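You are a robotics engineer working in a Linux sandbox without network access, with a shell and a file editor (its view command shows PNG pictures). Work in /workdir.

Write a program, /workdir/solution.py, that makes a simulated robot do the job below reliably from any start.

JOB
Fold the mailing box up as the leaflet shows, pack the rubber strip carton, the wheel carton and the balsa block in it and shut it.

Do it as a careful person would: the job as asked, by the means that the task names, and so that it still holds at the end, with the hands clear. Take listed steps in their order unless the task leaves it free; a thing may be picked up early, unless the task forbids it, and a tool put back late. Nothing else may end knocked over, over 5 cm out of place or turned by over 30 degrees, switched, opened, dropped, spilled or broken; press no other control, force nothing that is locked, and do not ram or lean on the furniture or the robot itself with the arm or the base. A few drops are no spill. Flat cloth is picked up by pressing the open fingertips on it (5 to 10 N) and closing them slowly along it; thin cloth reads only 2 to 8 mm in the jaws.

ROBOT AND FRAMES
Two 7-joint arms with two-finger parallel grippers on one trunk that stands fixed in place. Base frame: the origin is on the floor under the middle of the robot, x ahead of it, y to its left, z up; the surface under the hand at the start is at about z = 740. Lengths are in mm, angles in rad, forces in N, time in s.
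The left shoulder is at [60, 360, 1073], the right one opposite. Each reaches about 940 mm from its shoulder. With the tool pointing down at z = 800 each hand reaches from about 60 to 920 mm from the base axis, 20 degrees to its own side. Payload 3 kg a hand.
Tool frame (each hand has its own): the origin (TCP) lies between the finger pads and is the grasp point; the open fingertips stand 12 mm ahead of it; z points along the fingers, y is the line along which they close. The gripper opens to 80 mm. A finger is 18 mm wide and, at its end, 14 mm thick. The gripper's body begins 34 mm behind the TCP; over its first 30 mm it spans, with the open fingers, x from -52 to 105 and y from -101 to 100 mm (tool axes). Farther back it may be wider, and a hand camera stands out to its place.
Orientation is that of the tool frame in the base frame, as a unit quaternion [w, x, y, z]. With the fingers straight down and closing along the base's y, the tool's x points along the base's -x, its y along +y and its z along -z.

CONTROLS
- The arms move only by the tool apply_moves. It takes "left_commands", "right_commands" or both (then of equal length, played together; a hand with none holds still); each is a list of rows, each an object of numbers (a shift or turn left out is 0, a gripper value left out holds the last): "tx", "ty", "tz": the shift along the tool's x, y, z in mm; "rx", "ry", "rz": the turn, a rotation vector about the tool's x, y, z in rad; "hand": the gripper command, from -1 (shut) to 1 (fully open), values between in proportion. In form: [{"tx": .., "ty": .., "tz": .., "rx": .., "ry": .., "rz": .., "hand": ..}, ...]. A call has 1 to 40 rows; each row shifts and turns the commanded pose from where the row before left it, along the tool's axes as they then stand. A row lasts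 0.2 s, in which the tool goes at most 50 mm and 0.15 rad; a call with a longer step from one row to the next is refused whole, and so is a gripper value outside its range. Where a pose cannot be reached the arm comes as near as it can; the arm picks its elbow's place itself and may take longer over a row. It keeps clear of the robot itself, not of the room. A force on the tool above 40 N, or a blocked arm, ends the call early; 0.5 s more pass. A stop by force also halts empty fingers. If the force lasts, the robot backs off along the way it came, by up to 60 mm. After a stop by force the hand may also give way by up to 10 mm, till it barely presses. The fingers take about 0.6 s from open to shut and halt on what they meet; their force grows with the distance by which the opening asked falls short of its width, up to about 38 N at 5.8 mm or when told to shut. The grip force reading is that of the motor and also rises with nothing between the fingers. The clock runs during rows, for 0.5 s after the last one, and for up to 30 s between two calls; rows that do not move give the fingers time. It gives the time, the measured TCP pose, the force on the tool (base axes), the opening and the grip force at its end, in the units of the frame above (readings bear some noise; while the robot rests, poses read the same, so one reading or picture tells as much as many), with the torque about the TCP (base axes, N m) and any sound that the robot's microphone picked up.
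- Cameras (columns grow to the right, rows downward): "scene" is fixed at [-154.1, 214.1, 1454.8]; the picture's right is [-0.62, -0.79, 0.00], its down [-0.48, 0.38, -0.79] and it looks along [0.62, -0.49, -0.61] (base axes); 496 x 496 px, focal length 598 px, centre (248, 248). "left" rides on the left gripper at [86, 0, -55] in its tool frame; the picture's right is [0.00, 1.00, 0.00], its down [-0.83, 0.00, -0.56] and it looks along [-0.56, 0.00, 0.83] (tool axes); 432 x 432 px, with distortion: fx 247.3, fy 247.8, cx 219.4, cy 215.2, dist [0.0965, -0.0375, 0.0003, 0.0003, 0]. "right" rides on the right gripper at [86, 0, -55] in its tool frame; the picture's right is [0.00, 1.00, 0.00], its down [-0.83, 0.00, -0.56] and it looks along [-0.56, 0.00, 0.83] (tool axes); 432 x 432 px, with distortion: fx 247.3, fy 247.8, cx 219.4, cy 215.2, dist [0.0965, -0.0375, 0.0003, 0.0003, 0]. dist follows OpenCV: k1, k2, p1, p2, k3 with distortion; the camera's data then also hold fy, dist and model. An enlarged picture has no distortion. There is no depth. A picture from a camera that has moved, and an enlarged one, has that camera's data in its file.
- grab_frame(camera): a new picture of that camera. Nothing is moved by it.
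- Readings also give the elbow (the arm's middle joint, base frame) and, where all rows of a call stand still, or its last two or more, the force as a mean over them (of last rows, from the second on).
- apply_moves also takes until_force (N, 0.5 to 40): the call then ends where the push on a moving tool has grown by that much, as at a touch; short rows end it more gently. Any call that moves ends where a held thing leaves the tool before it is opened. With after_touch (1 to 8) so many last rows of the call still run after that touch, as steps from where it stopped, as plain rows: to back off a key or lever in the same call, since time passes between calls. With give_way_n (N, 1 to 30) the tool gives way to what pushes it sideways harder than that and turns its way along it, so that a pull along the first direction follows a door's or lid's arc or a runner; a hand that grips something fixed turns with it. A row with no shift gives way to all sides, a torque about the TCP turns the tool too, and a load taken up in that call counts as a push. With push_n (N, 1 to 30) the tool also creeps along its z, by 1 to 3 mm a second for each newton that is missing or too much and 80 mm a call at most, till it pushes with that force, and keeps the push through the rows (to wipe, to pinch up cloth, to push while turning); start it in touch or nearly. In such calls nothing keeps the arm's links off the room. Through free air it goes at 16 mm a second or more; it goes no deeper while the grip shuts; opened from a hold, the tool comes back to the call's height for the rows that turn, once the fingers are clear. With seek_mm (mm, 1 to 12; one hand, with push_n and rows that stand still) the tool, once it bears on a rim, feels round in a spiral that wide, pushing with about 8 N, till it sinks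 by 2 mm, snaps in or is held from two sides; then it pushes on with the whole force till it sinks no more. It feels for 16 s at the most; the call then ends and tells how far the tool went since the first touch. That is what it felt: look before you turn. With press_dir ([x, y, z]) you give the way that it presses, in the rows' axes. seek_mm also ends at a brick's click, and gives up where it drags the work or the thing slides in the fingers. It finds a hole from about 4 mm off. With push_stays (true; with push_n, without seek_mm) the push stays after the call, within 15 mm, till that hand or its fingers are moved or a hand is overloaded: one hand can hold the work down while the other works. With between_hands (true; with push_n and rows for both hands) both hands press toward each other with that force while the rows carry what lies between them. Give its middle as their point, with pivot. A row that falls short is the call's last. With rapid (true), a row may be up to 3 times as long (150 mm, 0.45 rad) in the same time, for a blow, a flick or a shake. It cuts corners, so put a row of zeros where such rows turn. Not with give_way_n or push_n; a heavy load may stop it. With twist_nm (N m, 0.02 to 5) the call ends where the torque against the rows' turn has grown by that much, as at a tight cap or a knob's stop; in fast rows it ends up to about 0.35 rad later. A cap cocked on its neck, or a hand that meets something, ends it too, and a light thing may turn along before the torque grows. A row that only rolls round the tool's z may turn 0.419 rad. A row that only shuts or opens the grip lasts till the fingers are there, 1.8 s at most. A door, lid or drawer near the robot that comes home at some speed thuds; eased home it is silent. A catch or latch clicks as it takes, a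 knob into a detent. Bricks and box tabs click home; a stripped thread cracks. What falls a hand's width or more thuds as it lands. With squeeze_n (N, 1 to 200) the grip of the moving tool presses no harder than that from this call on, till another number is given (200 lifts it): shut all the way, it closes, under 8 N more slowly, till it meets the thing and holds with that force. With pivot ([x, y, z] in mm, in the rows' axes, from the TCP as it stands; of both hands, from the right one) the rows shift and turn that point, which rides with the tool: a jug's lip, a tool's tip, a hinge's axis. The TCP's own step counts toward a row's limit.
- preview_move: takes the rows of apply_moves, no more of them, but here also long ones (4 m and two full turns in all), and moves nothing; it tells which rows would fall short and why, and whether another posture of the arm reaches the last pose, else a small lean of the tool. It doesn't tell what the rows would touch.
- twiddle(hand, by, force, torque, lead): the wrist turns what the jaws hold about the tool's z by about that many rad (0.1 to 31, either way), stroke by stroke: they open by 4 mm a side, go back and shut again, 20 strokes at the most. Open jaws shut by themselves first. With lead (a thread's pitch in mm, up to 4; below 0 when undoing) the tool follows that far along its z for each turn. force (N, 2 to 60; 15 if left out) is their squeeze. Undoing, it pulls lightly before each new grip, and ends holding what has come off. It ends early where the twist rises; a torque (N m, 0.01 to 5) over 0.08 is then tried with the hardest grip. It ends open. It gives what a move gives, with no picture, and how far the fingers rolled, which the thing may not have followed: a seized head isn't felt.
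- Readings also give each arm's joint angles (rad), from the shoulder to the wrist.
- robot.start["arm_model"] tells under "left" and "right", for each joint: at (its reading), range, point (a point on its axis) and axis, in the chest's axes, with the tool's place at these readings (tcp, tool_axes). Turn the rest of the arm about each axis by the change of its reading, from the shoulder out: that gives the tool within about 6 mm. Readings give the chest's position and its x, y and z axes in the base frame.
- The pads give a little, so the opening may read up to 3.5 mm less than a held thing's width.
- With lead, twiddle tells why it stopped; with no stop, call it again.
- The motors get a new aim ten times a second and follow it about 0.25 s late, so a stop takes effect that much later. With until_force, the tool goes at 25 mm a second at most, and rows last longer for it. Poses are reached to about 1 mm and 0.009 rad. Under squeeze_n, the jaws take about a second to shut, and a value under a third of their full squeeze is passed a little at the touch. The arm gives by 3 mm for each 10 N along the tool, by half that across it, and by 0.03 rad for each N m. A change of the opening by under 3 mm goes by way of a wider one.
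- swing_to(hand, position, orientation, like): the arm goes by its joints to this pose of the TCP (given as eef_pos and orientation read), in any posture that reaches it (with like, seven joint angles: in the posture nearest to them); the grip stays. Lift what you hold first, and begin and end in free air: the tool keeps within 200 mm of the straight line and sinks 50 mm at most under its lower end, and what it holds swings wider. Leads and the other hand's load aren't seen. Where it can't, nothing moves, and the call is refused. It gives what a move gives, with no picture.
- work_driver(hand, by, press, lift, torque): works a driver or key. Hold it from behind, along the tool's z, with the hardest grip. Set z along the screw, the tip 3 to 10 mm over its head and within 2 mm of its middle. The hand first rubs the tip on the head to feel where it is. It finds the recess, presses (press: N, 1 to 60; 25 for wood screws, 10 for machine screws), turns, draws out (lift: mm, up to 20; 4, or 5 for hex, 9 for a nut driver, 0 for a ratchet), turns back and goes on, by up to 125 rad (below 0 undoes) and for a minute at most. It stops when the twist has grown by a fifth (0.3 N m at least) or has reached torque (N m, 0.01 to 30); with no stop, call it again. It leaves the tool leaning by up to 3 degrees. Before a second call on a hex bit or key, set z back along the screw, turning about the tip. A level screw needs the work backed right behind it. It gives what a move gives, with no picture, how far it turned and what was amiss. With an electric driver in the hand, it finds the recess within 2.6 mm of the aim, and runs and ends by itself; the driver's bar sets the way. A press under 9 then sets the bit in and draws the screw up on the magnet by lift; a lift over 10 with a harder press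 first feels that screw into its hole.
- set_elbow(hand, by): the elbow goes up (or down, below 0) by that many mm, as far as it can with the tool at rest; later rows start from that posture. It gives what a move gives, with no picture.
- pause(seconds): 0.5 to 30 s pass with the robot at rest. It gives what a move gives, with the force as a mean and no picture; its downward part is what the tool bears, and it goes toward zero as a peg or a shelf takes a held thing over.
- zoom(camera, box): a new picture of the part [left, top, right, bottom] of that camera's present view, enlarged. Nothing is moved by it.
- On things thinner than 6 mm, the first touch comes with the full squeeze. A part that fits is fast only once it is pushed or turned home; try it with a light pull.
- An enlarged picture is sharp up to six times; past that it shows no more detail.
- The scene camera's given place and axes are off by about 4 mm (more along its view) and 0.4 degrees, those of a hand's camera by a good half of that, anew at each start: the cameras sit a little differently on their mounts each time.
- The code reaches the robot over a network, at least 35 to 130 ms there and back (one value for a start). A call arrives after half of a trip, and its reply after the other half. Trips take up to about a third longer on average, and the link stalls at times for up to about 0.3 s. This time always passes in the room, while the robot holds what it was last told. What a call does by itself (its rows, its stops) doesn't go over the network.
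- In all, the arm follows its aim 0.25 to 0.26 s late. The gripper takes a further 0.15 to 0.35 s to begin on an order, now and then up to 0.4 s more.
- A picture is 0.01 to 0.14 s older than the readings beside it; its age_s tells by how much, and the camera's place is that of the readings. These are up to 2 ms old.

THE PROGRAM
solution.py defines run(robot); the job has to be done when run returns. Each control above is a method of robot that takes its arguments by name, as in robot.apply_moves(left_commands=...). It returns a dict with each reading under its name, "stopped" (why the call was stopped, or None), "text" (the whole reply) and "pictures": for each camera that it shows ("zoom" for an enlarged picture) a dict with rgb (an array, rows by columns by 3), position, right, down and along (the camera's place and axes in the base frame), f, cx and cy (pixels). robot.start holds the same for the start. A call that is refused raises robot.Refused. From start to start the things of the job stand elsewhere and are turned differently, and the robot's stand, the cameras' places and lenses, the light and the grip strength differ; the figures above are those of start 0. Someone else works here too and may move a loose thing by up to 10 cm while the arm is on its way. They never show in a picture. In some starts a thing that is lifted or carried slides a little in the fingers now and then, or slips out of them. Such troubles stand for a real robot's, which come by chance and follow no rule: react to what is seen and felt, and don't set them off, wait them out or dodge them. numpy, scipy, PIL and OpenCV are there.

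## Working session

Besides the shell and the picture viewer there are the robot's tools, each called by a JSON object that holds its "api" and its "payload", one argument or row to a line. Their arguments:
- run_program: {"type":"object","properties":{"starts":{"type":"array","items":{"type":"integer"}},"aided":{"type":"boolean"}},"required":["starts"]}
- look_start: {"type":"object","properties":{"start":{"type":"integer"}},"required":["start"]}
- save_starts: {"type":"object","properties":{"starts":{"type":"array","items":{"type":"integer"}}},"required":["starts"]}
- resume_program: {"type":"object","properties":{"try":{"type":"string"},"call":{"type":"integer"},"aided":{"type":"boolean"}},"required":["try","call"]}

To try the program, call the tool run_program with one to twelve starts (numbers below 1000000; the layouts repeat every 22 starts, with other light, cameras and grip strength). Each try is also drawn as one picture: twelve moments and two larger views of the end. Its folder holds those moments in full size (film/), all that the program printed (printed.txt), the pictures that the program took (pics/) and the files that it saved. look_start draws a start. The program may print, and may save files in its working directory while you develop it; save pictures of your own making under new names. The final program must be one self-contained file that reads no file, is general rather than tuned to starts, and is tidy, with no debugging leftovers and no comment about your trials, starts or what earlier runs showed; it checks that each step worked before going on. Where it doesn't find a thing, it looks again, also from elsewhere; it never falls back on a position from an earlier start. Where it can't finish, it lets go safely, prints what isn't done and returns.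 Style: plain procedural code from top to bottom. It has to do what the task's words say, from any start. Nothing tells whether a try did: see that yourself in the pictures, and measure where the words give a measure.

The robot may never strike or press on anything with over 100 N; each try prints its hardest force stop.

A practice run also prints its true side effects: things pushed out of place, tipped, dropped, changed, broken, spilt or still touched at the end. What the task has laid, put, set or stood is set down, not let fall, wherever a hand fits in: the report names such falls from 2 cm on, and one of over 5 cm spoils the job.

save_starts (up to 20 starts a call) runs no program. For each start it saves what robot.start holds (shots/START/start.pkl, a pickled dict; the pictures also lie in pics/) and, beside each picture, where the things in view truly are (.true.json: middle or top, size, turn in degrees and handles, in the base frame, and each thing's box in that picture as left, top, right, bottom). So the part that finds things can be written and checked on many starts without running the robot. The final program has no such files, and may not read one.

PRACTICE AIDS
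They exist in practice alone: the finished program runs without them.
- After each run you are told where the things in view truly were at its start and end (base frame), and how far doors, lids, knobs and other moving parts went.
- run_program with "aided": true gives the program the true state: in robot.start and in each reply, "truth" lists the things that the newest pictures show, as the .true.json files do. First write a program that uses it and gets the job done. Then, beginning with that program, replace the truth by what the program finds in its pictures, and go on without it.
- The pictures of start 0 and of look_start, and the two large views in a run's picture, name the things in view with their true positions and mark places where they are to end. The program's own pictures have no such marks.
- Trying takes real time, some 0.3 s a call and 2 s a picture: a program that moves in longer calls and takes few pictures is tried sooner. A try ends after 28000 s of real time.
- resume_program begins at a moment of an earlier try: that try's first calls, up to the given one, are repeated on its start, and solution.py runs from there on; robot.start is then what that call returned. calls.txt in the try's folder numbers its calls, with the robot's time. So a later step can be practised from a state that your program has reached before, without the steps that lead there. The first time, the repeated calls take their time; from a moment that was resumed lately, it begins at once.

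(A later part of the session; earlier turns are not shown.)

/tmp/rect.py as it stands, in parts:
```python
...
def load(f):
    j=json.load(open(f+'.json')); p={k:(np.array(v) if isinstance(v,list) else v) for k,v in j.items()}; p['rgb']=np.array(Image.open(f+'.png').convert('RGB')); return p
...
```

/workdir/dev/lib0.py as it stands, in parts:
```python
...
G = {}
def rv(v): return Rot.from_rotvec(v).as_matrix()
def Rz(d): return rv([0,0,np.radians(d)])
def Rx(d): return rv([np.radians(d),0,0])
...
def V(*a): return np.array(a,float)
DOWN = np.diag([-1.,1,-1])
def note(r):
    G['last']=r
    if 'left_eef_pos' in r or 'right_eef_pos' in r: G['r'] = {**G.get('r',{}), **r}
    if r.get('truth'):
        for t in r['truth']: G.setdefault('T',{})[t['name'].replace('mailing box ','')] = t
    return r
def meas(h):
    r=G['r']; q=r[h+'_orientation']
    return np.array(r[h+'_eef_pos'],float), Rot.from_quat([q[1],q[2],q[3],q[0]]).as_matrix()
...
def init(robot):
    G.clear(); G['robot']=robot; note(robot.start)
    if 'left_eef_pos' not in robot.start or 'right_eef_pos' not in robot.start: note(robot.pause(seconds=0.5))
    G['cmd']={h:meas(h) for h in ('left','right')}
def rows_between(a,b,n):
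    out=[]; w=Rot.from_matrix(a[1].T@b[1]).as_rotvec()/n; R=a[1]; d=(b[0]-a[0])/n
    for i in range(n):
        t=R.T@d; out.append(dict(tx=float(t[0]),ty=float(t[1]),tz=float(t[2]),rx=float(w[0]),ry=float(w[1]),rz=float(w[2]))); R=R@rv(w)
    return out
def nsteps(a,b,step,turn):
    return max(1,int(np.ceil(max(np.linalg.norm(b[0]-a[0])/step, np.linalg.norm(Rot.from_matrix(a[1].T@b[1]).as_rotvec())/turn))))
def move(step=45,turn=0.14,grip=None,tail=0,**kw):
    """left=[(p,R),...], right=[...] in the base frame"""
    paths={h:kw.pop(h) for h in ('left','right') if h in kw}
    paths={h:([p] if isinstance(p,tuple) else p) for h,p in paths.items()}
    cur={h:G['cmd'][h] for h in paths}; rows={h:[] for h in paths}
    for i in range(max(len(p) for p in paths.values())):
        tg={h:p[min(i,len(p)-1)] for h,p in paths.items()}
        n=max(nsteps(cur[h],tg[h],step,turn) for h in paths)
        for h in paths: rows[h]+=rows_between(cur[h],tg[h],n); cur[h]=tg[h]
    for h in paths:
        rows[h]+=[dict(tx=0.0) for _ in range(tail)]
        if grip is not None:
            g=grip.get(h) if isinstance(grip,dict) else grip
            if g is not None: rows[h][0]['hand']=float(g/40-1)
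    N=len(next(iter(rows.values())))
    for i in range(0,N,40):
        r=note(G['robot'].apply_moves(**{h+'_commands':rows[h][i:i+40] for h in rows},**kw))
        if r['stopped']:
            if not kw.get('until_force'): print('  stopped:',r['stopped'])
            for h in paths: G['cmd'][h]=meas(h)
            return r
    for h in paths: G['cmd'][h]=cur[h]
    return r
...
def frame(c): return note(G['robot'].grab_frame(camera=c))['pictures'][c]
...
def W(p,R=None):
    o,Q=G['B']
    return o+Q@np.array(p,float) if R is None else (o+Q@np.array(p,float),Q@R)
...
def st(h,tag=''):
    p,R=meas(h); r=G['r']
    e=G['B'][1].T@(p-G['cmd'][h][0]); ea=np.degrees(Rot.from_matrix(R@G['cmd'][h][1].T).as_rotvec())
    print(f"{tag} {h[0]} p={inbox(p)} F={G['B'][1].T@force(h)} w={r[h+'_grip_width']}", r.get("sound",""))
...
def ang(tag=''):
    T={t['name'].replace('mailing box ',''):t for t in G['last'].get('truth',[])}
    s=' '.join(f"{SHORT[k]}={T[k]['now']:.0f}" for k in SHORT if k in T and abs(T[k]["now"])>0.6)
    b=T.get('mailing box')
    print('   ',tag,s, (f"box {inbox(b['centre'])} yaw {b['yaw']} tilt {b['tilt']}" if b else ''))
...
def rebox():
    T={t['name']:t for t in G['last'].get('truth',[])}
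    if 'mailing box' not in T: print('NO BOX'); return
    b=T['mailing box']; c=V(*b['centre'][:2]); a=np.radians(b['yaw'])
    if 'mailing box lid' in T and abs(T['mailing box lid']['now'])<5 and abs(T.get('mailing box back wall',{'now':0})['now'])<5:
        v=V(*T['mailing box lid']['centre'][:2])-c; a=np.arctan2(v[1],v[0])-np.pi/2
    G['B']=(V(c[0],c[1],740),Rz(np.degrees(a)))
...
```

{"api": "resume_program", "payload": {
  "try": "017_start9",
  "call": 22,
  "aided": true
}}

```text
start 9: the program ran to its end; ended at 175 s after 21 calls; force stops 1, the hardest at 40 N; side effects: spares pack lid is still touched; picture: runs/018_start9/film.png
truly, at the start (base frame, mm): mailing box middle [555.0, 170.0, 741.0], turned -6.0 degrees; rubber strip carton middle [435.0, -98.0, 754.0], turned -69.0 degrees; mailing box inside top [555.0, 172.0, 743.0], turned -6.0 degrees; wheel carton middle [573.0, -171.0, 753.0], turned 136.0 degrees; balsa block middle [555.0, -82.0, 752.0], turned 163.0 degrees; mailing box back wall middle [565.0, 271.0, 741.0], turned to -0.0 degrees (shut 90.0, open 0.0); mailing box lid middle [574.0, 367.0, 741.0], turned to 0.0 degrees (shut 90.0, open 0.0); mailing box right back ear middle [683.0, 259.0, 741.0], turned to 0.0 degrees (shut 90.0, open 0.0); mailing box right lid wing middle [683.0, 359.0, 741.0], turned to 0.0 degrees (shut 90.0, open 0.0); mailing box left back ear middle [446.0, 283.0, 741.0], turned to 0.0 degrees (shut 90.0, open 0.0); mailing box left lid wing middle [466.0, 381.0, 741.0], turned to 0.0 degrees (shut 90.0, open 0.0); polishing cloth middle [443.0, -361.0, 754.0], its own corners [[332.0, -288.0, 755.0], [358.0, -375.0, 741.0], [558.0, -382.0, 741.0], [502.0, -273.0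, 741.0]], 38% lying open; mailing box lid flap middle [583.0, 459.0, 741.0], turned to 0.0 degrees (shut 90.0, open 0.0); mailing box right side middle [673.0, 158.0, 741.0], turned to 0.0 degrees (shut 90.0, open 0.0); mailing box left side middle [436.0, 182.0, 741.0], turned to 0.0 degrees (shut 90.0, open 0.0); box leaflet middle [827.0, 112.0, 873.0], turned -97.0 degrees
truly, at the end (base frame, mm): mailing box middle [568.0, 175.0, 742.0], turned -3.0 degrees; rubber strip carton middle [435.0, -98.0, 754.0], turned -69.0 degrees; mailing box inside top [569.0, 177.0, 743.0], turned -3.0 degrees; wheel carton middle [573.0, -171.0, 753.0], turned 136.0 degrees; balsa block middle [555.0, -82.0, 752.0], turned 163.0 degrees; mailing box left side middle [468.0, 181.0, 764.0], turned to 80.0 degrees (shut 90.0, open 0.0); mailing box back wall middle [575.0, 276.0, 741.0], turned to -0.1 degrees (shut 90.0, open 0.0); mailing box lid middle [580.0, 373.0, 741.0], turned to 0.1 degrees (shut 90.0, open 0.0); mailing box left front ear middle [462.0, 77.0, 764.0], turned to -0.5 degrees (shut 90.0, open 0.0); mailing box left back ear middle [474.0, 282.0, 764.0], turned to -0.5 degrees (shut 90.0, open 0.0); mailing box left lid wing middle [472.0, 382.0, 742.0], turned to 0.6 degrees (shut 90.0, open 0.0); mailing box right lid wing middle [690.0, 369.0, 742.0], turned to 0.6 degrees (shut 90.0, open 0.0); mailing box lid flap middle [586.0, 465.0, 741.0], turned to 0.0 degrees (shut 90.0, open 0.0); mailing box front wall middle [562.0, 73.0, 742.0], turned to 0.0 degrees (shut 90.0, open 0.0); mailing box wall top middle [561.0, 47.0, 742.0], turned to -0.0 degrees (shut 90.0, open 0.0); mailing box right side middle [687.0, 168.0, 742.0], turned to 0.1 degrees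 (shut 90.0, open 0.0)
truly, parts that move: mailing box back wall turns from 90 (shut) to 0 (open) degrees: -0 at the start, -0.1 to 0.2 on the way, -0.1 at the end; mailing box lid turns from 90 (shut) to 0 (open) degrees: 0 at the start, -0.1 to 0.1 on the way, 0.1 at the end; mailing box right back ear turns from 90 (shut) to 0 (open) degrees: 0 at the start, 0 to 0.1 on the way, 0.1 at the end; mailing box right lid wing turns from 90 (shut) to 0 (open) degrees: 0 at the start, 0 to 0.6 on the way, 0.6 at the end; mailing box left back ear turns from 90 (shut) to 0 (open) degrees: 0 at the start, -0.5 to 0.1 on the way, -0.5 at the end; mailing box left lid wing turns from 90 (shut) to 0 (open) degrees: 0 at the start, 0 to 0.6 on the way, 0.6 at the end; mailing box lid flap turns from 90 (shut) to 0 (open) degrees: 0 at the start, 0 to 0 on the way, 0 at the end; mailing box right side turns from 90 (shut) to 0 (open) degrees: 0 at the start, 0 to 0.1 on the way, 0.1 at the end
135 r p=[-86.1 -19.9  38.9] F=[-1.6  1.8  4. ] w=0.0 
132.5
rest 66.6 37.4
135 r p=[-85.5 -20.3  38.9] F=[-2.9  1.3  3. ] w=0.0 
133.4
held 4 133.9 [-2.82, 0.11, 2.16]
rest 77.5 45.1
135 r p=[-85.  -19.8  38.8] F=[-1.7 -0.9  4.2] w=0.0 
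134.5
held 8 134.5 [-1.86, -1.07, 3.55]
rest 79.9 56.8
135 r p=[-86.  -19.6  38.2] F=[-1.  -0.6  2.3] w=0.0 
133.6
held 16 133.7 [-1.91, -1.65, 2.17]
rest 79.9 76.5
135 r p=[-85.8 -19.7  38.5] F=[-0.8 -0.4  4. ] w=0.0 
133.0
held 30 133.5 [-1.26, 0.25, 3.35]
rest 80.0 110.1
135 r p=[-84.7 -18.6  38.1] F=[-2.1  2.5  3.6] w=0.0 
134.6
held 30 134.6 [-1.87, 1.93, 3.08]
rest 80.1 143.9
later 80.0
```

```bash
cd /workdir/dev; cat > lib1.py <<'EOF'
S=lambda a:np.sin(np.radians(a)); C=lambda a:np.cos(np.radians(a))
TIP=12.3
def wait(s): return note(G['robot'].pause(seconds=s))
def tipat(x,y,z,R):
    """TCP pose whose fingertip middle is at x,y,z (box frame)"""
    return W(V(x,y,z)-TIP*R[:,2],R)
def lowest(R,w=0): return 9*abs(R[2,0])+(13.3+w/2)*abs(R[2,1])
def press(h,x,y,R,f=26,z=3,w=0):
    z0=z+lowest(R,w)
    move(**{h:[tipat(x,y,z0+60,R),tipat(x,y,z0+5,R)]},grip=w)
    move(**{h:[tipat(x,y,z0-1,R),tipat(x,y,z0-f/3.2,R)]},step=2.2); st(h,'press')
def rise(h,dz=60):
    p,R=G['cmd'][h]; move(**{h:[(p+V(0,0,12),R),(p+V(0,0,dz),R)]})
def edge_pose(o,u,R,uu,z):
    """fingertips upright, their face toward the crease at uu from it"""
    off=13.3*abs(R[:,1]@u)+9*abs(R[:,0]@u)
    p=o+u*(uu+off); return tipat(p[0],p[1],z,R)
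def fold_path(o,u,R,L,A):
    out=[]
    for a in A:
        if a<=90: out.append(edge_pose(o,u,R,L*C(a)+1.5*S(a)-np.interp(a,[0,40,60,90],[6,6,3,2]),max(-0.5,L*S(a)-np.interp(a,[0,8,40,60,90],[0,6.5,7,10,11]))))
        else:
            r=L-11; out.append(edge_pose(o,u,R,r*C(a)-0.5*S(a),1.5+r*S(a)+0.5*C(a)))
    return out
def lift(h,o,u,R,L,top=58):
    P=lambda uu,z: edge_pose(o,u,R,uu,z)
    move(**{h:[P(L+6,70),P(L+6,4)]},grip=0)
    move(**{h:[P(L+5,-1),P(L-6,-1)]},step=2); st(h,'edge')
    move(**{h:[P(L*C(a)-8.5,L*S(a)-1) for a in (0,4,8,14,20,26,32)]},step=6); st(h,'up'); ang()
    move(**{h:[P(L+6,L*S(32)),P(L+8,4)]},step=12)
    move(**{h:[P(L+6,-0.5),P(L-4,-0.5)]},step=3.5); ang('rest')
    move(**{h:fold_path(o,u,R,L,[a for a in (8,14,20,26,32,40,48,58,70,82,95,110,122,134) if a<top]+[top])},step=8); st(h,'top'); ang()
    move(**{h:[P(L+4,L*S(min(top,90))-6),P(L+4,75)]},step=25); ang('rest')
def crease(h,o,u,R,L,top=137,stay=5):
    P=lambda uu,z: edge_pose(o,u,R,uu,z)
    move(**{h:[P(L+8,70),P(L+8,6)]})
    move(**{h:fold_path(o,u,R,L,(18,30,42,56,72,90,106,122,top))},step=14); st(h,'top'); ang()
    wait(stay)
    move(**{h:fold_path(o,u,R,L,(115,90,65))+[P(L*C(65)+5,80)]},step=30); ang('rest')
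def ear(h,s,e,R,sig=80,top=138,stay=4):
    up=V(s*C(sig),0,S(sig)); n=V(-s*S(sig),0,C(sig)); y=V(0,e,0)
    def at(a,gap=0,dz=0):
        d=y*C(a)+n*S(a); m=y*S(a)-n*C(a); m[2]=0; m/=np.linalg.norm(m)
        p=V(96.5*s,75.6*e,1.5)+43*up+33*d
        off=V(0,0,0)+13.3*R[:,1]*np.clip(3*(R[:,1]@m),-1,1)+9*R[:,0]*np.clip(3*(R[:,0]@m),-1,1)
        q=p+off+m*(1.5+gap); return tipat(q[0],q[1],p[2]-16+dz,R)
    move(**{h:[at(0,8,50),at(0,8)]})
    move(**{h:[at(a) for a in (0,20,40,60,80,100,120,top)]},step=22); st(h,'ear'); ang()
    wait(stay)
    move(**{h:[at(a) for a in (110,85,62)]+[at(62,0,50)]},step=40); ang('rest')
def drag(dx,dy,dyaw):
    R=Rz(-90)@DOWN; Q=Rz(90)@DOWN
    pl=lambda z:tipat(0,200,z,R); pr=lambda z:tipat(0,-50,z,Q)
    move(left=pl(120),right=pr(120),grip=0); move(left=pl(8),right=pr(8)); move(left=pl(0.5),right=pr(0.5),step=2)
    st('left'); st('right')
    o,M=G['B']; L=[];Rr=[]
    for t in np.linspace(0,1,9)[1:]:
        G['B']=(o+t*V(dx,dy,0),Rz(t*dyaw)@M); L.append(pl(0.5)); Rr.append(pr(0.5))
    move(left=L,right=Rr,step=20); st('left'); st('right'); ang()
    move(left=pl(100),right=pr(100))
def overview(h='left'):
    R=Rz(-90 if h=='left' else 90)@DOWN
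    move(**{h:W((0,-40 if h=='right' else 200,330),Rx(-10 if h=='left' else -25)@R)}); frame(h); rebox(); print(len(G['last']['truth']),'things'); ang()
EOF
cat > e8.py <<'EOF'
def run(robot):
    init(robot); G['B']=(V(555,170,740),Rz(-5.6))
    drag(-65,-30,5.6)
    move(right=W((-60,-200,150),Rz(90)@DOWN)); overview()
    RL=Rx(-25)@Rz(-90)@DOWN; RR=Rz(90)@DOWN
    press('left',0,35,RL)
    lift('right',V(-96.5,-55,0),V(-1,0,0),RR,45); rebox()
    lift('right',V(96.5,-55,0),V(1,0,0),RR,45); rebox()
    rise('left'); press('left',0,235,RL,f=20); rebox()
    crease('right',V(96.5,0,0),V(1,0,0),RR,45); rebox()
    crease('right',V(-96.5,0,0),V(-1,0,0),RR,45); rebox()
    for s,e in ((-1,1),(1,1),(1,-1),(-1,-1)): ear('right',s,e,RR)
    rise('left'); move(right=W((-60,-200,150),Rz(90)@DOWN)); overview()
EOF
./mk lib0.py lib1.py e8.py
```

```text
(no output)
```

{"api": "run_program", "payload": {
  "starts": [9],
  "aided": true
}}

```text
start 9: the program ran to its end; ended at 117 s after 55 calls; force stops 0; side effects: none; picture: runs/019_start9/film.png
truly, at the start (base frame, mm): mailing box middle [555.0, 170.0, 741.0], turned -6.0 degrees; rubber strip carton middle [435.0, -98.0, 754.0], turned -69.0 degrees; mailing box inside top [555.0, 172.0, 743.0], turned -6.0 degrees; wheel carton middle [573.0, -171.0, 753.0], turned 136.0 degrees; balsa block middle [555.0, -82.0, 752.0], turned 163.0 degrees; mailing box back wall middle [565.0, 271.0, 741.0], turned to -0.0 degrees (shut 90.0, open 0.0); mailing box lid middle [574.0, 367.0, 741.0], turned to 0.0 degrees (shut 90.0, open 0.0); mailing box right back ear middle [683.0, 259.0, 741.0], turned to 0.0 degrees (shut 90.0, open 0.0); mailing box right lid wing middle [683.0, 359.0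, 741.0], turned to 0.0 degrees (shut 90.0, open 0.0); mailing box left back ear middle [446.0, 283.0, 741.0], turned to 0.0 degrees (shut 90.0, open 0.0); mailing box left lid wing middle [466.0, 381.0, 741.0], turned to 0.0 degrees (shut 90.0, open 0.0); polishing cloth middle [443.0, -361.0, 754.0], its own corners [[332.0, -288.0, 755.0], [358.0, -375.0, 741.0], [558.0, -382.0, 741.0], [502.0, -273.0, 741.0]], 38% lying open; mailing box lid flap middle [583.0, 459.0, 741.0], turned to 0.0 degrees (shut 90.0, open 0.0); mailing box right side middle [673.0, 158.0, 741.0], turned to 0.0 degrees (shut 90.0, open 0.0); mailing box left side middle [436.0, 182.0, 741.0], turned to 0.0 degrees (shut 90.0, open 0.0); box leaflet middle [827.0, 112.0, 873.0], turned -97.0 degrees
truly, at the end (base frame, mm): mailing box middle [516.0, 149.0, 741.0], turned -1.0 degrees; rubber strip carton middle [435.0, -98.0, 754.0], turned -69.0 degrees; mailing box inside top [516.0, 151.0, 743.0], turned -1.0 degrees; wheel carton middle [573.0, -171.0, 753.0], turned 136.0 degrees; balsa block middle [555.0, -82.0, 752.0], turned 163.0 degrees; mailing box lid middle [519.0, 347.0, 741.0], turned to -0.0 degrees (shut 90.0, open 0.0); mailing box lid flap middle [520.0, 439.0, 742.0], turned to 0.2 degrees (shut 90.0, open 0.0); mailing box back wall middle [517.0, 251.0, 741.0], turned to 0.0 degrees (shut 90.0, open 0.0); mailing box left lid wing middle [409.0, 351.0, 742.0], turned to 0.2 degrees (shut 90.0, open 0.0); mailing box right lid wing middle [628.0, 349.0, 742.0], turned to 0.2 degrees (shut 90.0, open 0.0); mailing box left back ear middle [400.0, 252.0, 749.0], turned to 0.1 degrees (shut 90.0, open 0.0); mailing box right back ear middle [636.0, 249.0, 742.0],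 turned to 0.1 degrees (shut 90.0, open 0.0); mailing box left front ear middle [397.0, 46.0, 749.0], turned to 0.1 degrees (shut 90.0, open 0.0); mailing box left side middle [398.0, 150.0, 749.0], turned to 19.1 degrees (shut 90.0, open 0.0); mailing box right side middle [635.0, 147.0, 742.0], turned to 0.1 degrees (shut 90.0, open 0.0); propeller unit middle [611.0, 600.0, 771.0], turned -90.0 degrees
truly, parts that move: mailing box back wall turns from 90 (shut) to 0 (open) degrees: -0 at the start, -0 to 0.1 on the way, 0 at the end; mailing box lid turns from 90 (shut) to 0 (open) degrees: 0 at the start, -0.1 to 0 on the way, -0 at the end; mailing box right back ear turns from 90 (shut) to 0 (open) degrees: 0 at the start, 0 to 0.1 on the way, 0.1 at the end; mailing box right lid wing turns from 90 (shut) to 0 (open) degrees: 0 at the start, 0 to 0.3 on the way, 0.2 at the end; mailing box left back ear turns from 90 (shut) to 0 (open) degrees: 0 at the start, 0 to 0.1 on the way, 0.1 at the end; mailing box left lid wing turns from 90 (shut) to 0 (open) degrees: 0 at the start, 0 to 0.2 on the way, 0.2 at the end; mailing box lid flap turns from 90 (shut) to 0 (open) degrees: 0 at the start, 0 to 0.2 on the way, 0.2 at the end; mailing box right side turns from 90 (shut) to 0 (open) degrees: 0 at the start, 0 to 0.1 on the way, 0.1 at the end
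 l p=[ -0.  199.9  15.1] F=[-3.8  0.5  7.8] w=0.1 
 r p=[  0.4 -48.8  15.3] F=[-0.1  0.2  3.4] w=0.1 
 l p=[  0.9 199.8  15.2] F=[3.1 1.9 6.3] w=0.1 
 r p=[  0.5 -50.2  15.4] F=[ 1.5 -0.   5.4] w=0.1 
      box [23.  9.  2.] yaw -2.0 tilt 0
16 things
      box [0. 0. 2.] yaw -2.0 tilt 0
press l p=[ 1.9 39.6 17.6] F=[-3.5  0.6 18.1] w=0.1 
edge r p=[-152.6  -55.1   12.3] F=[-6.6 -1.8  1.4] w=0.1 
up r p=[-143.8  -56.1   33.6] F=[-7.6 -3.5 -1.7] w=0.1 
     LS=28 box [4.  1.1 1. ] yaw -1.0 tilt 0
    rest LS=8 box [4.  0.1 1. ] yaw -1.0 tilt 0
top r p=[-134.2  -55.8   42.4] F=[-7.  -0.5  1.2] w=0.1 
     LS=47 box [5.  0.2 1. ] yaw -1.0 tilt 0
    rest LS=19 box [4.  0.1 1. ] yaw -1.0 tilt 0
edge r p=[-116.5  -52.9   83. ] F=[-0.5 -0.5 -0.3] w=0.1 
up r p=[-125.8  -52.1  106.1] F=[0.3 0.3 0.3] w=0.1 
     LS=19 box [0. 0. 1.] yaw -1.0 tilt 0
    rest LS=19 box [0. 0. 1.] yaw -1.0 tilt 0
top r p=[-152.7  -51.7  131. ] F=[-0.1 -0.6 -0.6] w=0.1 
     LS=19 box [0. 0. 1.] yaw -1.0 tilt 0
    rest LS=19 box [0. 0. 1.] yaw -1.0 tilt 0
press l p=[  0.5 241.1  17.5] F=[-4.5  0.8 13.6] w=0.1 
top r p=[-199.6    4.6   91.5] F=[ 0.1 -0.8  0.3] w=0.1 
     LS=19 box [0. 0. 2.] yaw -1.0 tilt 0
    rest LS=19 box [0. 0. 2.] yaw -1.0 tilt 0
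top r p=[-368.5    6.4   92.1] F=[-0.1 -0.   0.6] w=0.1 
     LS=19 box [0. 0. 2.] yaw -1.0 tilt 0
    rest LS=19 box [0. 0. 2.] yaw -1.0 tilt 0
ear r p=[-357.8  -33.3  153.1] F=[ 0.8 -0.6 -0.5] w=0.1 
     LS=19 box [0. 0. 2.] yaw -1.0 tilt 0
    rest LS=19 box [0. 0. 2.] yaw -1.0 tilt 0
ear r p=[-222.9  -36.3  152.8] F=[0.3 0.7 0.9] w=0.1 
     LS=19 box [0. 0. 2.] yaw -1.0 tilt 0
    rest LS=19 box [0. 0. 2.] yaw -1.0 tilt 0
ear r p=[-226.4 -158.6  152.3] F=[-0.4 -0.2 -0.3] w=0.1 
     LS=19 box [0. 0. 2.] yaw -1.0 tilt 0
    rest  box [0. 0. 2.] yaw -1.0 tilt 0
ear r p=[-361.1 -155.1  152.1] F=[-0.2  0.1 -0.8] w=0.1 
     LS=19 box [0. 0. 1.] yaw -1.0 tilt 0
    rest LS=19 box [0. 0. 1.] yaw -1.0 tilt 0
16 things
     LS=19 box [0. 0. 1.] yaw -1.0 tilt 0
```

```bash
cat /workdir/runs/019*/printed.txt | head -50
```

```text
 l p=[ -0.  199.9  15.1] F=[-3.8  0.5  7.8] w=0.1 
 r p=[  0.4 -48.8  15.3] F=[-0.1  0.2  3.4] w=0.1 
 l p=[  0.9 199.8  15.2] F=[3.1 1.9 6.3] w=0.1 
 r p=[  0.5 -50.2  15.4] F=[ 1.5 -0.   5.4] w=0.1 
      box [23.  9.  2.] yaw -2.0 tilt 0
16 things
      box [0. 0. 2.] yaw -2.0 tilt 0
press l p=[ 1.9 39.6 17.6] F=[-3.5  0.6 18.1] w=0.1 
edge r p=[-152.6  -55.1   12.3] F=[-6.6 -1.8  1.4] w=0.1 
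up r p=[-143.8  -56.1   33.6] F=[-7.6 -3.5 -1.7] w=0.1 
     LS=28 box [4.  1.1 1. ] yaw -1.0 tilt 0
    rest LS=8 box [4.  0.1 1. ] yaw -1.0 tilt 0
top r p=[-134.2  -55.8   42.4] F=[-7.  -0.5  1.2] w=0.1 
     LS=47 box [5.  0.2 1. ] yaw -1.0 tilt 0
    rest LS=19 box [4.  0.1 1. ] yaw -1.0 tilt 0
edge r p=[-116.5  -52.9   83. ] F=[-0.5 -0.5 -0.3] w=0.1 
up r p=[-125.8  -52.1  106.1] F=[0.3 0.3 0.3] w=0.1 
     LS=19 box [0. 0. 1.] yaw -1.0 tilt 0
    rest LS=19 box [0. 0. 1.] yaw -1.0 tilt 0
top r p=[-152.7  -51.7  131. ] F=[-0.1 -0.6 -0.6] w=0.1 
     LS=19 box [0. 0. 1.] yaw -1.0 tilt 0
    rest LS=19 box [0. 0. 1.] yaw -1.0 tilt 0
press l p=[  0.5 241.1  17.5] F=[-4.5  0.8 13.6] w=0.1 
top r p=[-199.6    4.6   91.5] F=[ 0.1 -0.8  0.3] w=0.1 
     LS=19 box [0. 0. 2.] yaw -1.0 tilt 0
    rest LS=19 box [0. 0. 2.] yaw -1.0 tilt 0
top r p=[-368.5    6.4   92.1] F=[-0.1 -0.   0.6] w=0.1 
     LS=19 box [0. 0. 2.] yaw -1.0 tilt 0
    rest LS=19 box [0. 0. 2.] yaw -1.0 tilt 0
ear r p=[-357.8  -33.3  153.1] F=[ 0.8 -0.6 -0.5] w=0.1 
     LS=19 box [0. 0. 2.] yaw -1.0 tilt 0
    rest LS=19 box [0. 0. 2.] yaw -1.0 tilt 0
ear r p=[-222.9  -36.3  152.8] F=[0.3 0.7 0.9] w=0.1 
     LS=19 box [0. 0. 2.] yaw -1.0 tilt 0
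    rest LS=19 box [0. 0. 2.] yaw -1.0 tilt 0
ear r p=[-226.4 -158.6  152.3] F=[-0.4 -0.2 -0.3] w=0.1 
     LS=19 box [0. 0. 2.] yaw -1.0 tilt 0
    rest  box [0. 0. 2.] yaw -1.0 tilt 0
ear r p=[-361.1 -155.1  152.1] F=[-0.2  0.1 -0.8] w=0.1 
     LS=19 box [0. 0. 1.] yaw -1.0 tilt 0
    rest LS=19 box [0. 0. 1.] yaw -1.0 tilt 0
16 things
     LS=19 box [0. 0. 1.] yaw -1.0 tilt 0
```

View /workdir/runs/019_start9/film.png

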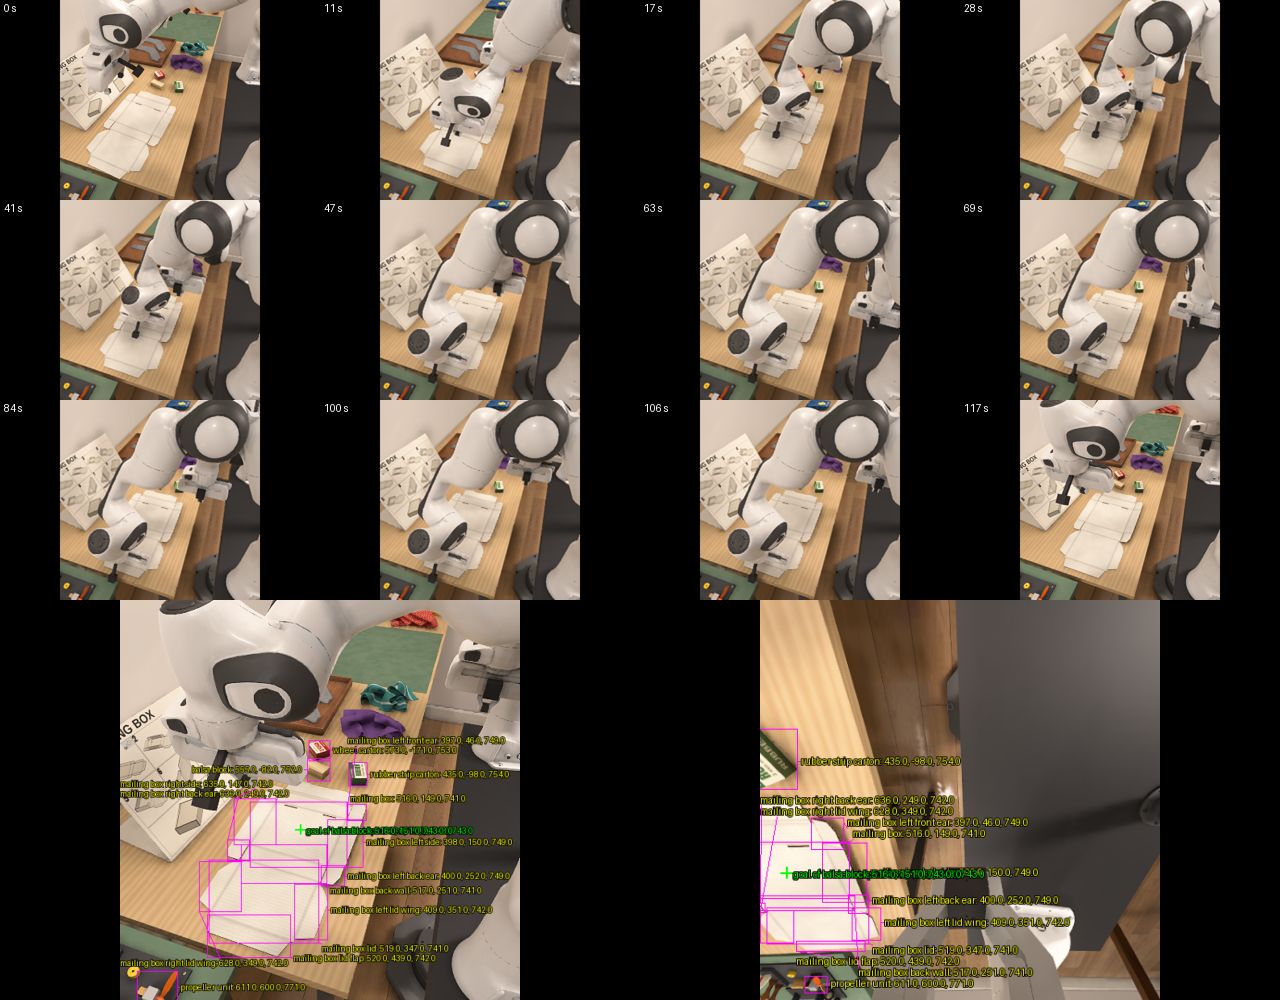

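```bash
cd /workdir; ls runs/019_start9 runs/019_start9/film; sed -n 15,26p runs/019_start9/calls.txt; python3 -c "
import pickle,json
s=pickle.load(open('shots/9/start.pkl','rb'))
print(json.dumps(s['arm_model'])[:2600]); print([k for k in s])"
```

```text
runs/019_start9:
calls.txt
film
film.png
pics
printed.txt
solution.py

runs/019_start9/film:
00_0s.png
01_11s.png
02_17s.png
03_28s.png
04_41s.png
05_47s.png
06_63s.png
07_69s.png
08_84s.png
09_100s.png
10_106s.png
11_117s.png
15 26.2 s apply_moves
16 28.4 s apply_moves
17 29.7 s apply_moves
18 30.7 s apply_moves
19 33.0 s apply_moves
20 35.0 s apply_moves
21 35.8 s apply_moves
22 37.3 s apply_moves
23 39.5 s apply_moves
24 40.7 s apply_moves
25 42.3 s apply_moves
26 45.0 s apply_moves
{"left": {"at": [0.07889, -0.06248, 0.03107, 2.19336, 0.00227, 1.01089, 0.10908], "range": [[-2.86234, 2.86234], [-1.72788, 1.72788], [-2.86234, 2.86234], [0.10472, 3.03687], [-2.86234, 2.86234], [-0.57596, 3.12414], [-3.64774, 2.07694]], "point": [[60.0, 360.0, 0.0], [60.0, 360.0, 0.0], [40.3, 361.6, 315.4], [122.2, 352.5, 320.5], [489.1, 312.3, 186.4], [489.1, 312.3, 186.4], [576.6, 302.7, 79.4]], "axis": [[0.0, 0.0, -1.0], [0.0788, 0.9969, 0.0], [0.0622, -0.0049, -0.998], [0.1097, 0.994, 0.0019], [-0.8422, 0.0919, 0.5312], [0.1085, 0.9941, 0.0], [0.0001, 0.0, 1.0]], "slides": [false, false, false, false, false, false, false], "tcp": [576.6, 302.7, -20.6], "tool_axes": [[-1.0, -0.0003, 0.0001], [-0.0003, 1.0, 0.0], [-0.0001, 0.0, -1.0]]}, "right": {"at": [0.13125, -0.111, 0.09739, 2.24345, 0.01274, 1.00863, 0.22078], "range": [[-2.86234, 2.86234], [-1.72788, 1.72788], [-2.86234, 2.86234], [0.10472, 3.03687], [-2.86234, 2.86234], [-0.57596, 3.12414], [-3.64774, 2.07694]], "point": [[60.0, -360.0, 0.0], [60.0, -360.0, 0.0], [25.3, -364.6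, 314.1], [105.2, -345.9, 323.1], [464.8, -264.0, 188.2], [464.8, -264.0, 188.2], [550.7, -244.7, 81.2]], "axis": [[0.0, 0.0, 1.0], [-0.1308, 0.9914, 0.0], [-0.1097, -0.0145, 0.9939], [-0.226, 0.9741, -0.0108], [0.8255, 0.1857, -0.5331], [-0.2194, 0.9756, 0.0], [0.0, 0.0, -1.0]], "slides": [false, false, false, false, false, false, false], "tcp": [550.7, -244.7, -18.8], "tool_axes": [[-1.0, -0.0004, 0.0], [-0.0004, 1.0, 0.0], [0.0, 0.0, -1.0]]}}
['stopped', 'text', 't', 'left_eef_pos', 'left_orientation', 'left_ft_force', 'left_ft_torque', 'left_grip_width', 'left_grasp_force', 'left_joint angles', 'left_elbow', 'right_eef_pos', 'right_orientation', 'right_ft_force', 'right_ft_torque', 'right_grip_width', 'right_grasp_force', 'right_joint angles', 'right_elbow', 'chest position', 'chest axes', 'pictures', 'arm_model']
```

```bash
cd /workdir/dev; cat > e9.py <<'EOF'
def pv(h,tg):
    rows=[];cur=G['cmd'][h]
    for t in tg: rows+=rows_between(cur,t,nsteps(cur,t,15,0.14)); cur=t
    r=G['robot'].preview_move(**{h+'_commands':rows[:40]}); return r
def run(robot):
    init(robot); G['B']=(V(500,100,740),Rz(0))
    RL=Rx(-25)@Rz(-90)@DOWN; RR=Rz(90)@DOWN
    move(left=tipat(0,35,60,RL),right=tipat(-160,-55,60,RR),grip=0)
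    print(G['last']['text'])
    r=pv('right',[tipat(160,-55,60,RR)]); print({k:v for k,v in r.items() if k!='pictures'})
    r=move(right=tipat(160,-55,60,RR)); print(r['text']); st('right')
    r=robot.apply_moves(right_commands=[dict(tx=0)]); print(r['text'])
EOF
./mk lib0.py lib1.py e9.py
```

```text
(no output)
```

{"api": "run_program", "payload": {
  "starts": [9],
  "aided": true
}}

```text
start 9: the program ran to its end; ended at 5 s after 4 calls; force stops 0; side effects: none; picture: runs/020_start9/film.png
truly, at the start (base frame, mm): mailing box middle [555.0, 170.0, 741.0], turned -6.0 degrees; rubber strip carton middle [435.0, -98.0, 754.0], turned -69.0 degrees; mailing box inside top [555.0, 172.0, 743.0], turned -6.0 degrees; wheel carton middle [573.0, -171.0, 753.0], turned 136.0 degrees; balsa block middle [555.0, -82.0, 752.0], turned 163.0 degrees; mailing box back wall middle [565.0, 271.0, 741.0], turned to -0.0 degrees (shut 90.0, open 0.0); mailing box lid middle [574.0, 367.0, 741.0], turned to 0.0 degrees (shut 90.0, open 0.0); mailing box right back ear middle [683.0, 259.0, 741.0], turned to 0.0 degrees (shut 90.0, open 0.0); mailing box right lid wing middle [683.0, 359.0, 741.0], turned to 0.0 degrees (shut 90.0, open 0.0); mailing box left back ear middle [446.0, 283.0, 741.0], turned to 0.0 degrees (shut 90.0, open 0.0); mailing box left lid wing middle [466.0, 381.0, 741.0], turned to 0.0 degrees (shut 90.0, open 0.0); polishing cloth middle [443.0, -361.0, 754.0], its own corners [[332.0, -288.0, 755.0], [358.0, -375.0, 741.0], [558.0, -382.0, 741.0], [502.0, -273.0, 741.0]], 38% lying open; mailing box lid flap middle [583.0, 459.0, 741.0], turned to 0.0 degrees (shut 90.0, open 0.0); mailing box right side middle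 [673.0, 158.0, 741.0], turned to 0.0 degrees (shut 90.0, open 0.0); mailing box left side middle [436.0, 182.0, 741.0], turned to 0.0 degrees (shut 90.0, open 0.0); box leaflet middle [827.0, 112.0, 873.0], turned -97.0 degrees
truly, at the end (base frame, mm): mailing box middle [555.0, 170.0, 741.0], turned -6.0 degrees; mailing box inside top [555.0, 172.0, 743.0], turned -6.0 degrees; mailing box left front ear middle [426.0, 78.0, 741.0], turned to -0.0 degrees (shut 90.0, open 0.0); mailing box left side middle [436.0, 182.0, 741.0], turned to 0.0 degrees (shut 90.0, open 0.0); mailing box front wall middle [544.0, 69.0, 741.0], turned to -0.0 degrees (shut 90.0, open 0.0); mailing box wall top middle [542.0, 43.0, 741.0], turned to -0.0 degrees (shut 90.0, open 0.0); mailing box inner wall middle [539.0, 18.0, 741.0], turned to 0.0 degrees (shut 90.0, open 0.0); mailing box back wall middle [565.0, 271.0, 741.0], turned to -0.0 degrees (shut 90.0, open 0.0); mailing box left back ear middle [446.0, 283.0, 741.0], turned to 0.0 degrees (shut 90.0, open 0.0); mailing box right side middle [673.0, 158.0, 741.0], turned to 0.0 degrees (shut 90.0, open 0.0); mailing box right front ear middle [663.0, 54.0, 741.0], turned to -0.0 degrees (shut 90.0, open 0.0); mailing box right back ear middle [683.0, 259.0, 741.0], turned to 0.0 degrees (shut 90.0, open 0.0); mailing box lid middle [574.0, 367.0, 741.0], turned to 0.0 degrees (shut 90.0, open 0.0); mailing box left lid wing middle [466.0, 381.0, 741.0], turned to 0.0 degrees (shut 90.0, open 0.0); mailing box right lid wing middle [683.0, 359.0, 741.0], turned to 0.0 degrees (shut 90.0, open 0.0); box leaflet middle [827.0, 112.0, 873.0], turned -97.0 degrees
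truly, parts that move: mailing box back wall turns from 90 (shut) to 0 (open) degrees: -0 at the start, -0 to -0 on the way, -0 at the end; mailing box lid turns from 90 (shut) to 0 (open) degrees: 0 at the start, 0 to 0 on the way, 0 at the end; mailing box right back ear turns from 90 (shut) to 0 (open) degrees: 0 at the start, 0 to 0 on the way, 0 at the end; mailing box right lid wing turns from 90 (shut) to 0 (open) degrees: 0 at the start, 0 to 0 on the way, 0 at the end; mailing box left back ear turns from 90 (shut) to 0 (open) degrees: 0 at the start, 0 to 0 on the way, 0 at the end; mailing box left lid wing turns from 90 (shut) to 0 (open) degrees: 0 at the start, 0 to 0 on the way, 0 at the end; mailing box lid flap turns from 90 (shut) to 0 (open) degrees: 0 at the start, 0 to 0 on the way, 0 at the end; mailing box right side turns from 90 (shut) to 0 (open) degrees: 0 at the start, 0 to 0 on the way, 0 at the end
 741.0], 'now': 0.0, 'shut_open': [90.0, 0.0]}, {'name': 'mailing box right front ear', 'centre': [663.0, 54.0, 741.0], 'handles': [[656.0, 33.0, 741.0]], 'moves': 'turns', 'axis': [-1.0, 0.1, 0.0], 'pivot': [666.0, 83.0, 741.0], 'now': -0.0, 'shut_open': [90.0, 0.0]}, {'name': 'mailing box right back ear', 'centre': [683.0, 259.0, 741.0], 'handles': [[681.0, 278.0, 741.0]], 'moves': 'turns', 'axis': [1.0, -0.1, 0.0], 'pivot': [681.0, 233.0, 741.0], 'now': 0.0, 'shut_open': [90.0, 0.0]}, {'name': 'mailing box lid', 'centre': [574.0, 367.0, 741.0], 'moves': 'turns', 'axis': [1.0, -0.1, 0.0], 'pivot': [567.0, 294.0, 741.0], 'now': 0.0, 'shut_open': [90.0, 0.0]}]}
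t: 4.1
left_eef_pos: [501.0, 139.6, 811.3]
left_orientation: [0.152, 0.689, 0.692, -0.154]
left_ft_force: [0.0, -0.4, -0.4]
left_ft_torque: [-0.02, 0.02, 0.04]
left_grip_width: 0.1
left_grasp_force: 18.3
left_joint angles: [0.079, 0.363, 0.365, 2.423, 0.956, 0.335, -2.061]
left_elbow: [242.9, 315.3, 1340.6]
right_eef_pos: [399.8, 44.8, 812.3]
right_orientation: [0.0, 0.709, -0.706, 0.0]
right_ft_force: [0.1, 0.2, -1.1]
right_ft_torque: [0.02, -0.02, -0.01]
right_grip_width: 0.1
right_grasp_force: 18.6
right_joint angles: [0.496, 0.436, 0.344, 2.281, -0.321, 0.468, -0.475]
right_elbow: [224.9, -239.5, 1325.9]
right hand out of reach, approached as far as the arm can: row 2 (row 2: the arm would meet the other arm; short by 19.0 mm and 0.0 rad)
right joints allow a turn about the tool's z of: [1.396, -1.92]
chest position: [-0.0, -0.0, 1073.0]
chest axes: [[1.0, 0.0, 0.0], [0.0, 1.0, 0.0], [0.0, 0.0, 1.0]]
 r p=[-100.2  -55.2   72.3] F=[ 0.1  0.2 -1.1] w=0.1 
t: 4.9
left_eef_pos: [501.0, 139.6, 811.3]
left_orientation: [0.152, 0.689, 0.692, -0.154]
left_ft_force: [-0.4, 0.1, 0.1]
left_mean force: [0.08, 0.36, 0.21]
left_ft_torque: [-0.04, -0.01, -0.01]
left_grip_width: 0.1
left_grasp_force: 18.1
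left_joint angles: [0.079, 0.365, 0.365, 2.423, 0.955, 0.335, -2.061]
left_elbow: [242.9, 315.3, 1340.6]
right_eef_pos: [399.5, 44.9, 812.4]
right_orientation: [-0.001, 0.708, -0.707, 0.001]
right_ft_force: [0.7, -0.2, -0.3]
right_mean force: [0.15, 0.07, 0.26]
right_ft_torque: [0.0, 0.0, -0.02]
right_grip_width: 0.1
right_grasp_force: 18.2
right_joint angles: [0.499, 0.435, 0.342, 2.283, -0.323, 0.466, -0.471]
right_elbow: [224.9, -239.5, 1325.9]
right joints allow a turn about the tool's z of: [1.396, -1.92]
chest position: [-0.1, -0.0, 1073.0]
chest axes: [[1.0, 0.0, 0.0], [0.0, 1.0, 0.0], [0.0, 0.0, 1.0]]
```

```bash
cd /workdir; grep -v '^truth' runs/020_start9/printed.txt | cut -c1-900 | sed -n 1,26p
```

```text
t: 3.1
left_eef_pos: [501.1, 139.8, 811.2]
left_orientation: [0.153, 0.689, 0.691, -0.153]
left_ft_force: [-0.5, -0.2, 0.2]
left_ft_torque: [-0.02, 0.02, 0.03]
left_grip_width: 0.1
left_grasp_force: 18.1
left_joint angles: [0.079, 0.365, 0.365, 2.423, 0.955, 0.335, -2.063]
left_elbow: [242.9, 315.3, 1340.6]
right_eef_pos: [338.6, 45.7, 812.0]
right_orientation: [-0.001, 0.708, -0.707, 0.0]
right_ft_force: [0.1, 0.1, 0.3]
right_ft_torque: [0.02, 0.02, 0.0]
right_grip_width: 0.1
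right_grasp_force: 18.2
right_joint angles: [0.562, 0.367, 0.361, 2.409, -0.328, 0.405, -0.368]
right_elbow: [201.2, -234.0, 1340.2]
left joints allow a turn about the tool's z of: [3.142, -4.189]
right joints allow a turn about the tool's z of: [3.491, -3.84]
chest position: [-0.0, 0.1, 1073.0]
chest axes: [[1.0, 0.0001, 0.0], [-0.0001, 1.0, 0.0], [0.0, 0.0, 1.0]]
{'stopped': None, 'text': 'right hand would fall short: row 5, 6, 7, 8, 9, 10, 11, 12, 13, 14, 15, 16, 17, 18, 19, 20, 21, 22 (row 5: the arm would meet the other arm; short by 12.0 mm and 0.0 rad; another posture of the arm reaches the last pose)', 'right hand would fall short': 'row 5, 6, 7, 8, 9, 10, 11, 12, 13, 14, 15, 16, 17, 18, 19, 20, 21, 22 (row 5: the arm would meet the other arm; short by 12.0 mm and 0.0 rad; another posture of the arm reaches the last pose)', 'truth': [{'name': 'mailing box', 'centre': [555.0, 170.0, 741.0], 'size': [193.0, 158.0, 3.0], 'yaw': -6.0, 'tilt': 0, 'foot_top_z': [740.0, 743.0]}, {'name': 'rubber strip carton', 'centre': [435.0, -98.0, 754.0], 'size': [70.0, 45.0, 28.0], 'yaw': -69.0, 'tilt': 0, 'foot_top_z': [740.0, 768.0]}, {'name': 'mailing box inside', 'top': [555.0, 172.0, 743.0], 'size': [166.0, 121.0], 'yaw': -6.0}, {'name': 'wheel carton', 
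t: 4.1
left_eef_pos: [501.0, 139.6, 811.3]
left_orientation: [0.152, 0.689, 0.692, -0.154]
left_ft_force: [0.0, -0.4, -0.4]
```

View /workdir/runs/019_start9/film/03_28s.png

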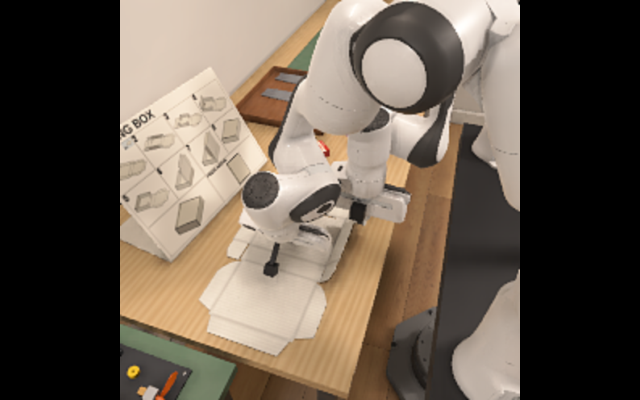

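```bash
cd /workdir/dev; python3 - <<'EOF'
s=open('lib0.py').read()
s=s.replace("""        if r['stopped']:
            if not""","""        short=[h for h in paths if h+' hand out of reach' in r['text']]
        if short:
            G['short']=[l for l in r['text'].split('\\n') if 'hand out of reach' in l]
            if not G.get('quiet'): print('  short:',G['short'])
            for h in paths: G['cmd'][h]=meas(h) if h in short else cur[h]
            return r
        if r['stopped']:
            if not""")
open('lib0.py','w').write(s)
EOF
cat > e10.py <<'EOF'
def run(robot):
    init(robot); G['B']=(V(0,0,740),Rz(0)); G['quiet']=True
    rng=np.random.default_rng(1); log=[]
    def rec(tag):
        r=G['r']; log.append(dict(tag=tag,t=r['t'],short=G.pop('short',None),**{h:dict(q=r[h+'_joint angles'],p=r[h+'_eef_pos'],o=r[h+'_orientation'],e=r[h+'_elbow']) for h in ('left','right')}))
    def rnd(h):
        s=1 if h=='left' else -1
        az=np.radians(s*rng.uniform(20,160)); t=np.radians(rng.uniform(0,1)**1.5*40)
        return rv(t*V(-np.sin(az),np.cos(az),0))@Rz(-s*rng.uniform(-20,150))@DOWN
    rec('start')
    move(left=W((480,250,150),Rz(-90)@DOWN),right=W((480,-250,150),Rz(90)@DOWN),grip=0); rec('free')
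    for h in ('left','right'):
        r=note(robot.set_elbow(hand=h,by=-120)); rec('elbow')
    for k in range(3):
        move(left=W((490,250,150),Rz(-90)@DOWN),right=W((490,-250,150),Rz(90)@DOWN),tail=3); rec('free')
        move(left=W((430,150,150),Rz(-90)@DOWN),right=W((430,-150,150),Rz(90)@DOWN)); rec('free')
    for k in range(60):
        h,o=('left','right') if k%2 else ('right','left'); s=1 if o=='left' else -1
        p=V(rng.uniform(380,600),rng.uniform(-80,150)*s,140)
        a=np.radians(-s*rng.uniform(35,145)); q=p+V(np.cos(a),np.sin(a),0)*330; q[0]=np.clip(q[0],300,640); q[2]+=rng.uniform(-10,40)
        Ro,Rh=rnd(o),rnd(h)
        pc,Rc=G['cmd'][o]; ph,Rhc=G['cmd'][h]
        move(**{o:[(pc+V(0,70*s,0),Rc),W(p,Ro)],h:[(ph-V(0,70*s,0),Rhc),W(q,Rh)]},step=100,turn=0.3,rapid=True); rec('free')
        move(**{h:W(p+V(0,0,q[2]-p[2]),Rh)},step=49); rec('near')
    json.dump(log,open('arms.json','w'))
EOF
./mk lib0.py lib1.py e10.py
```

```text
(no output)
```

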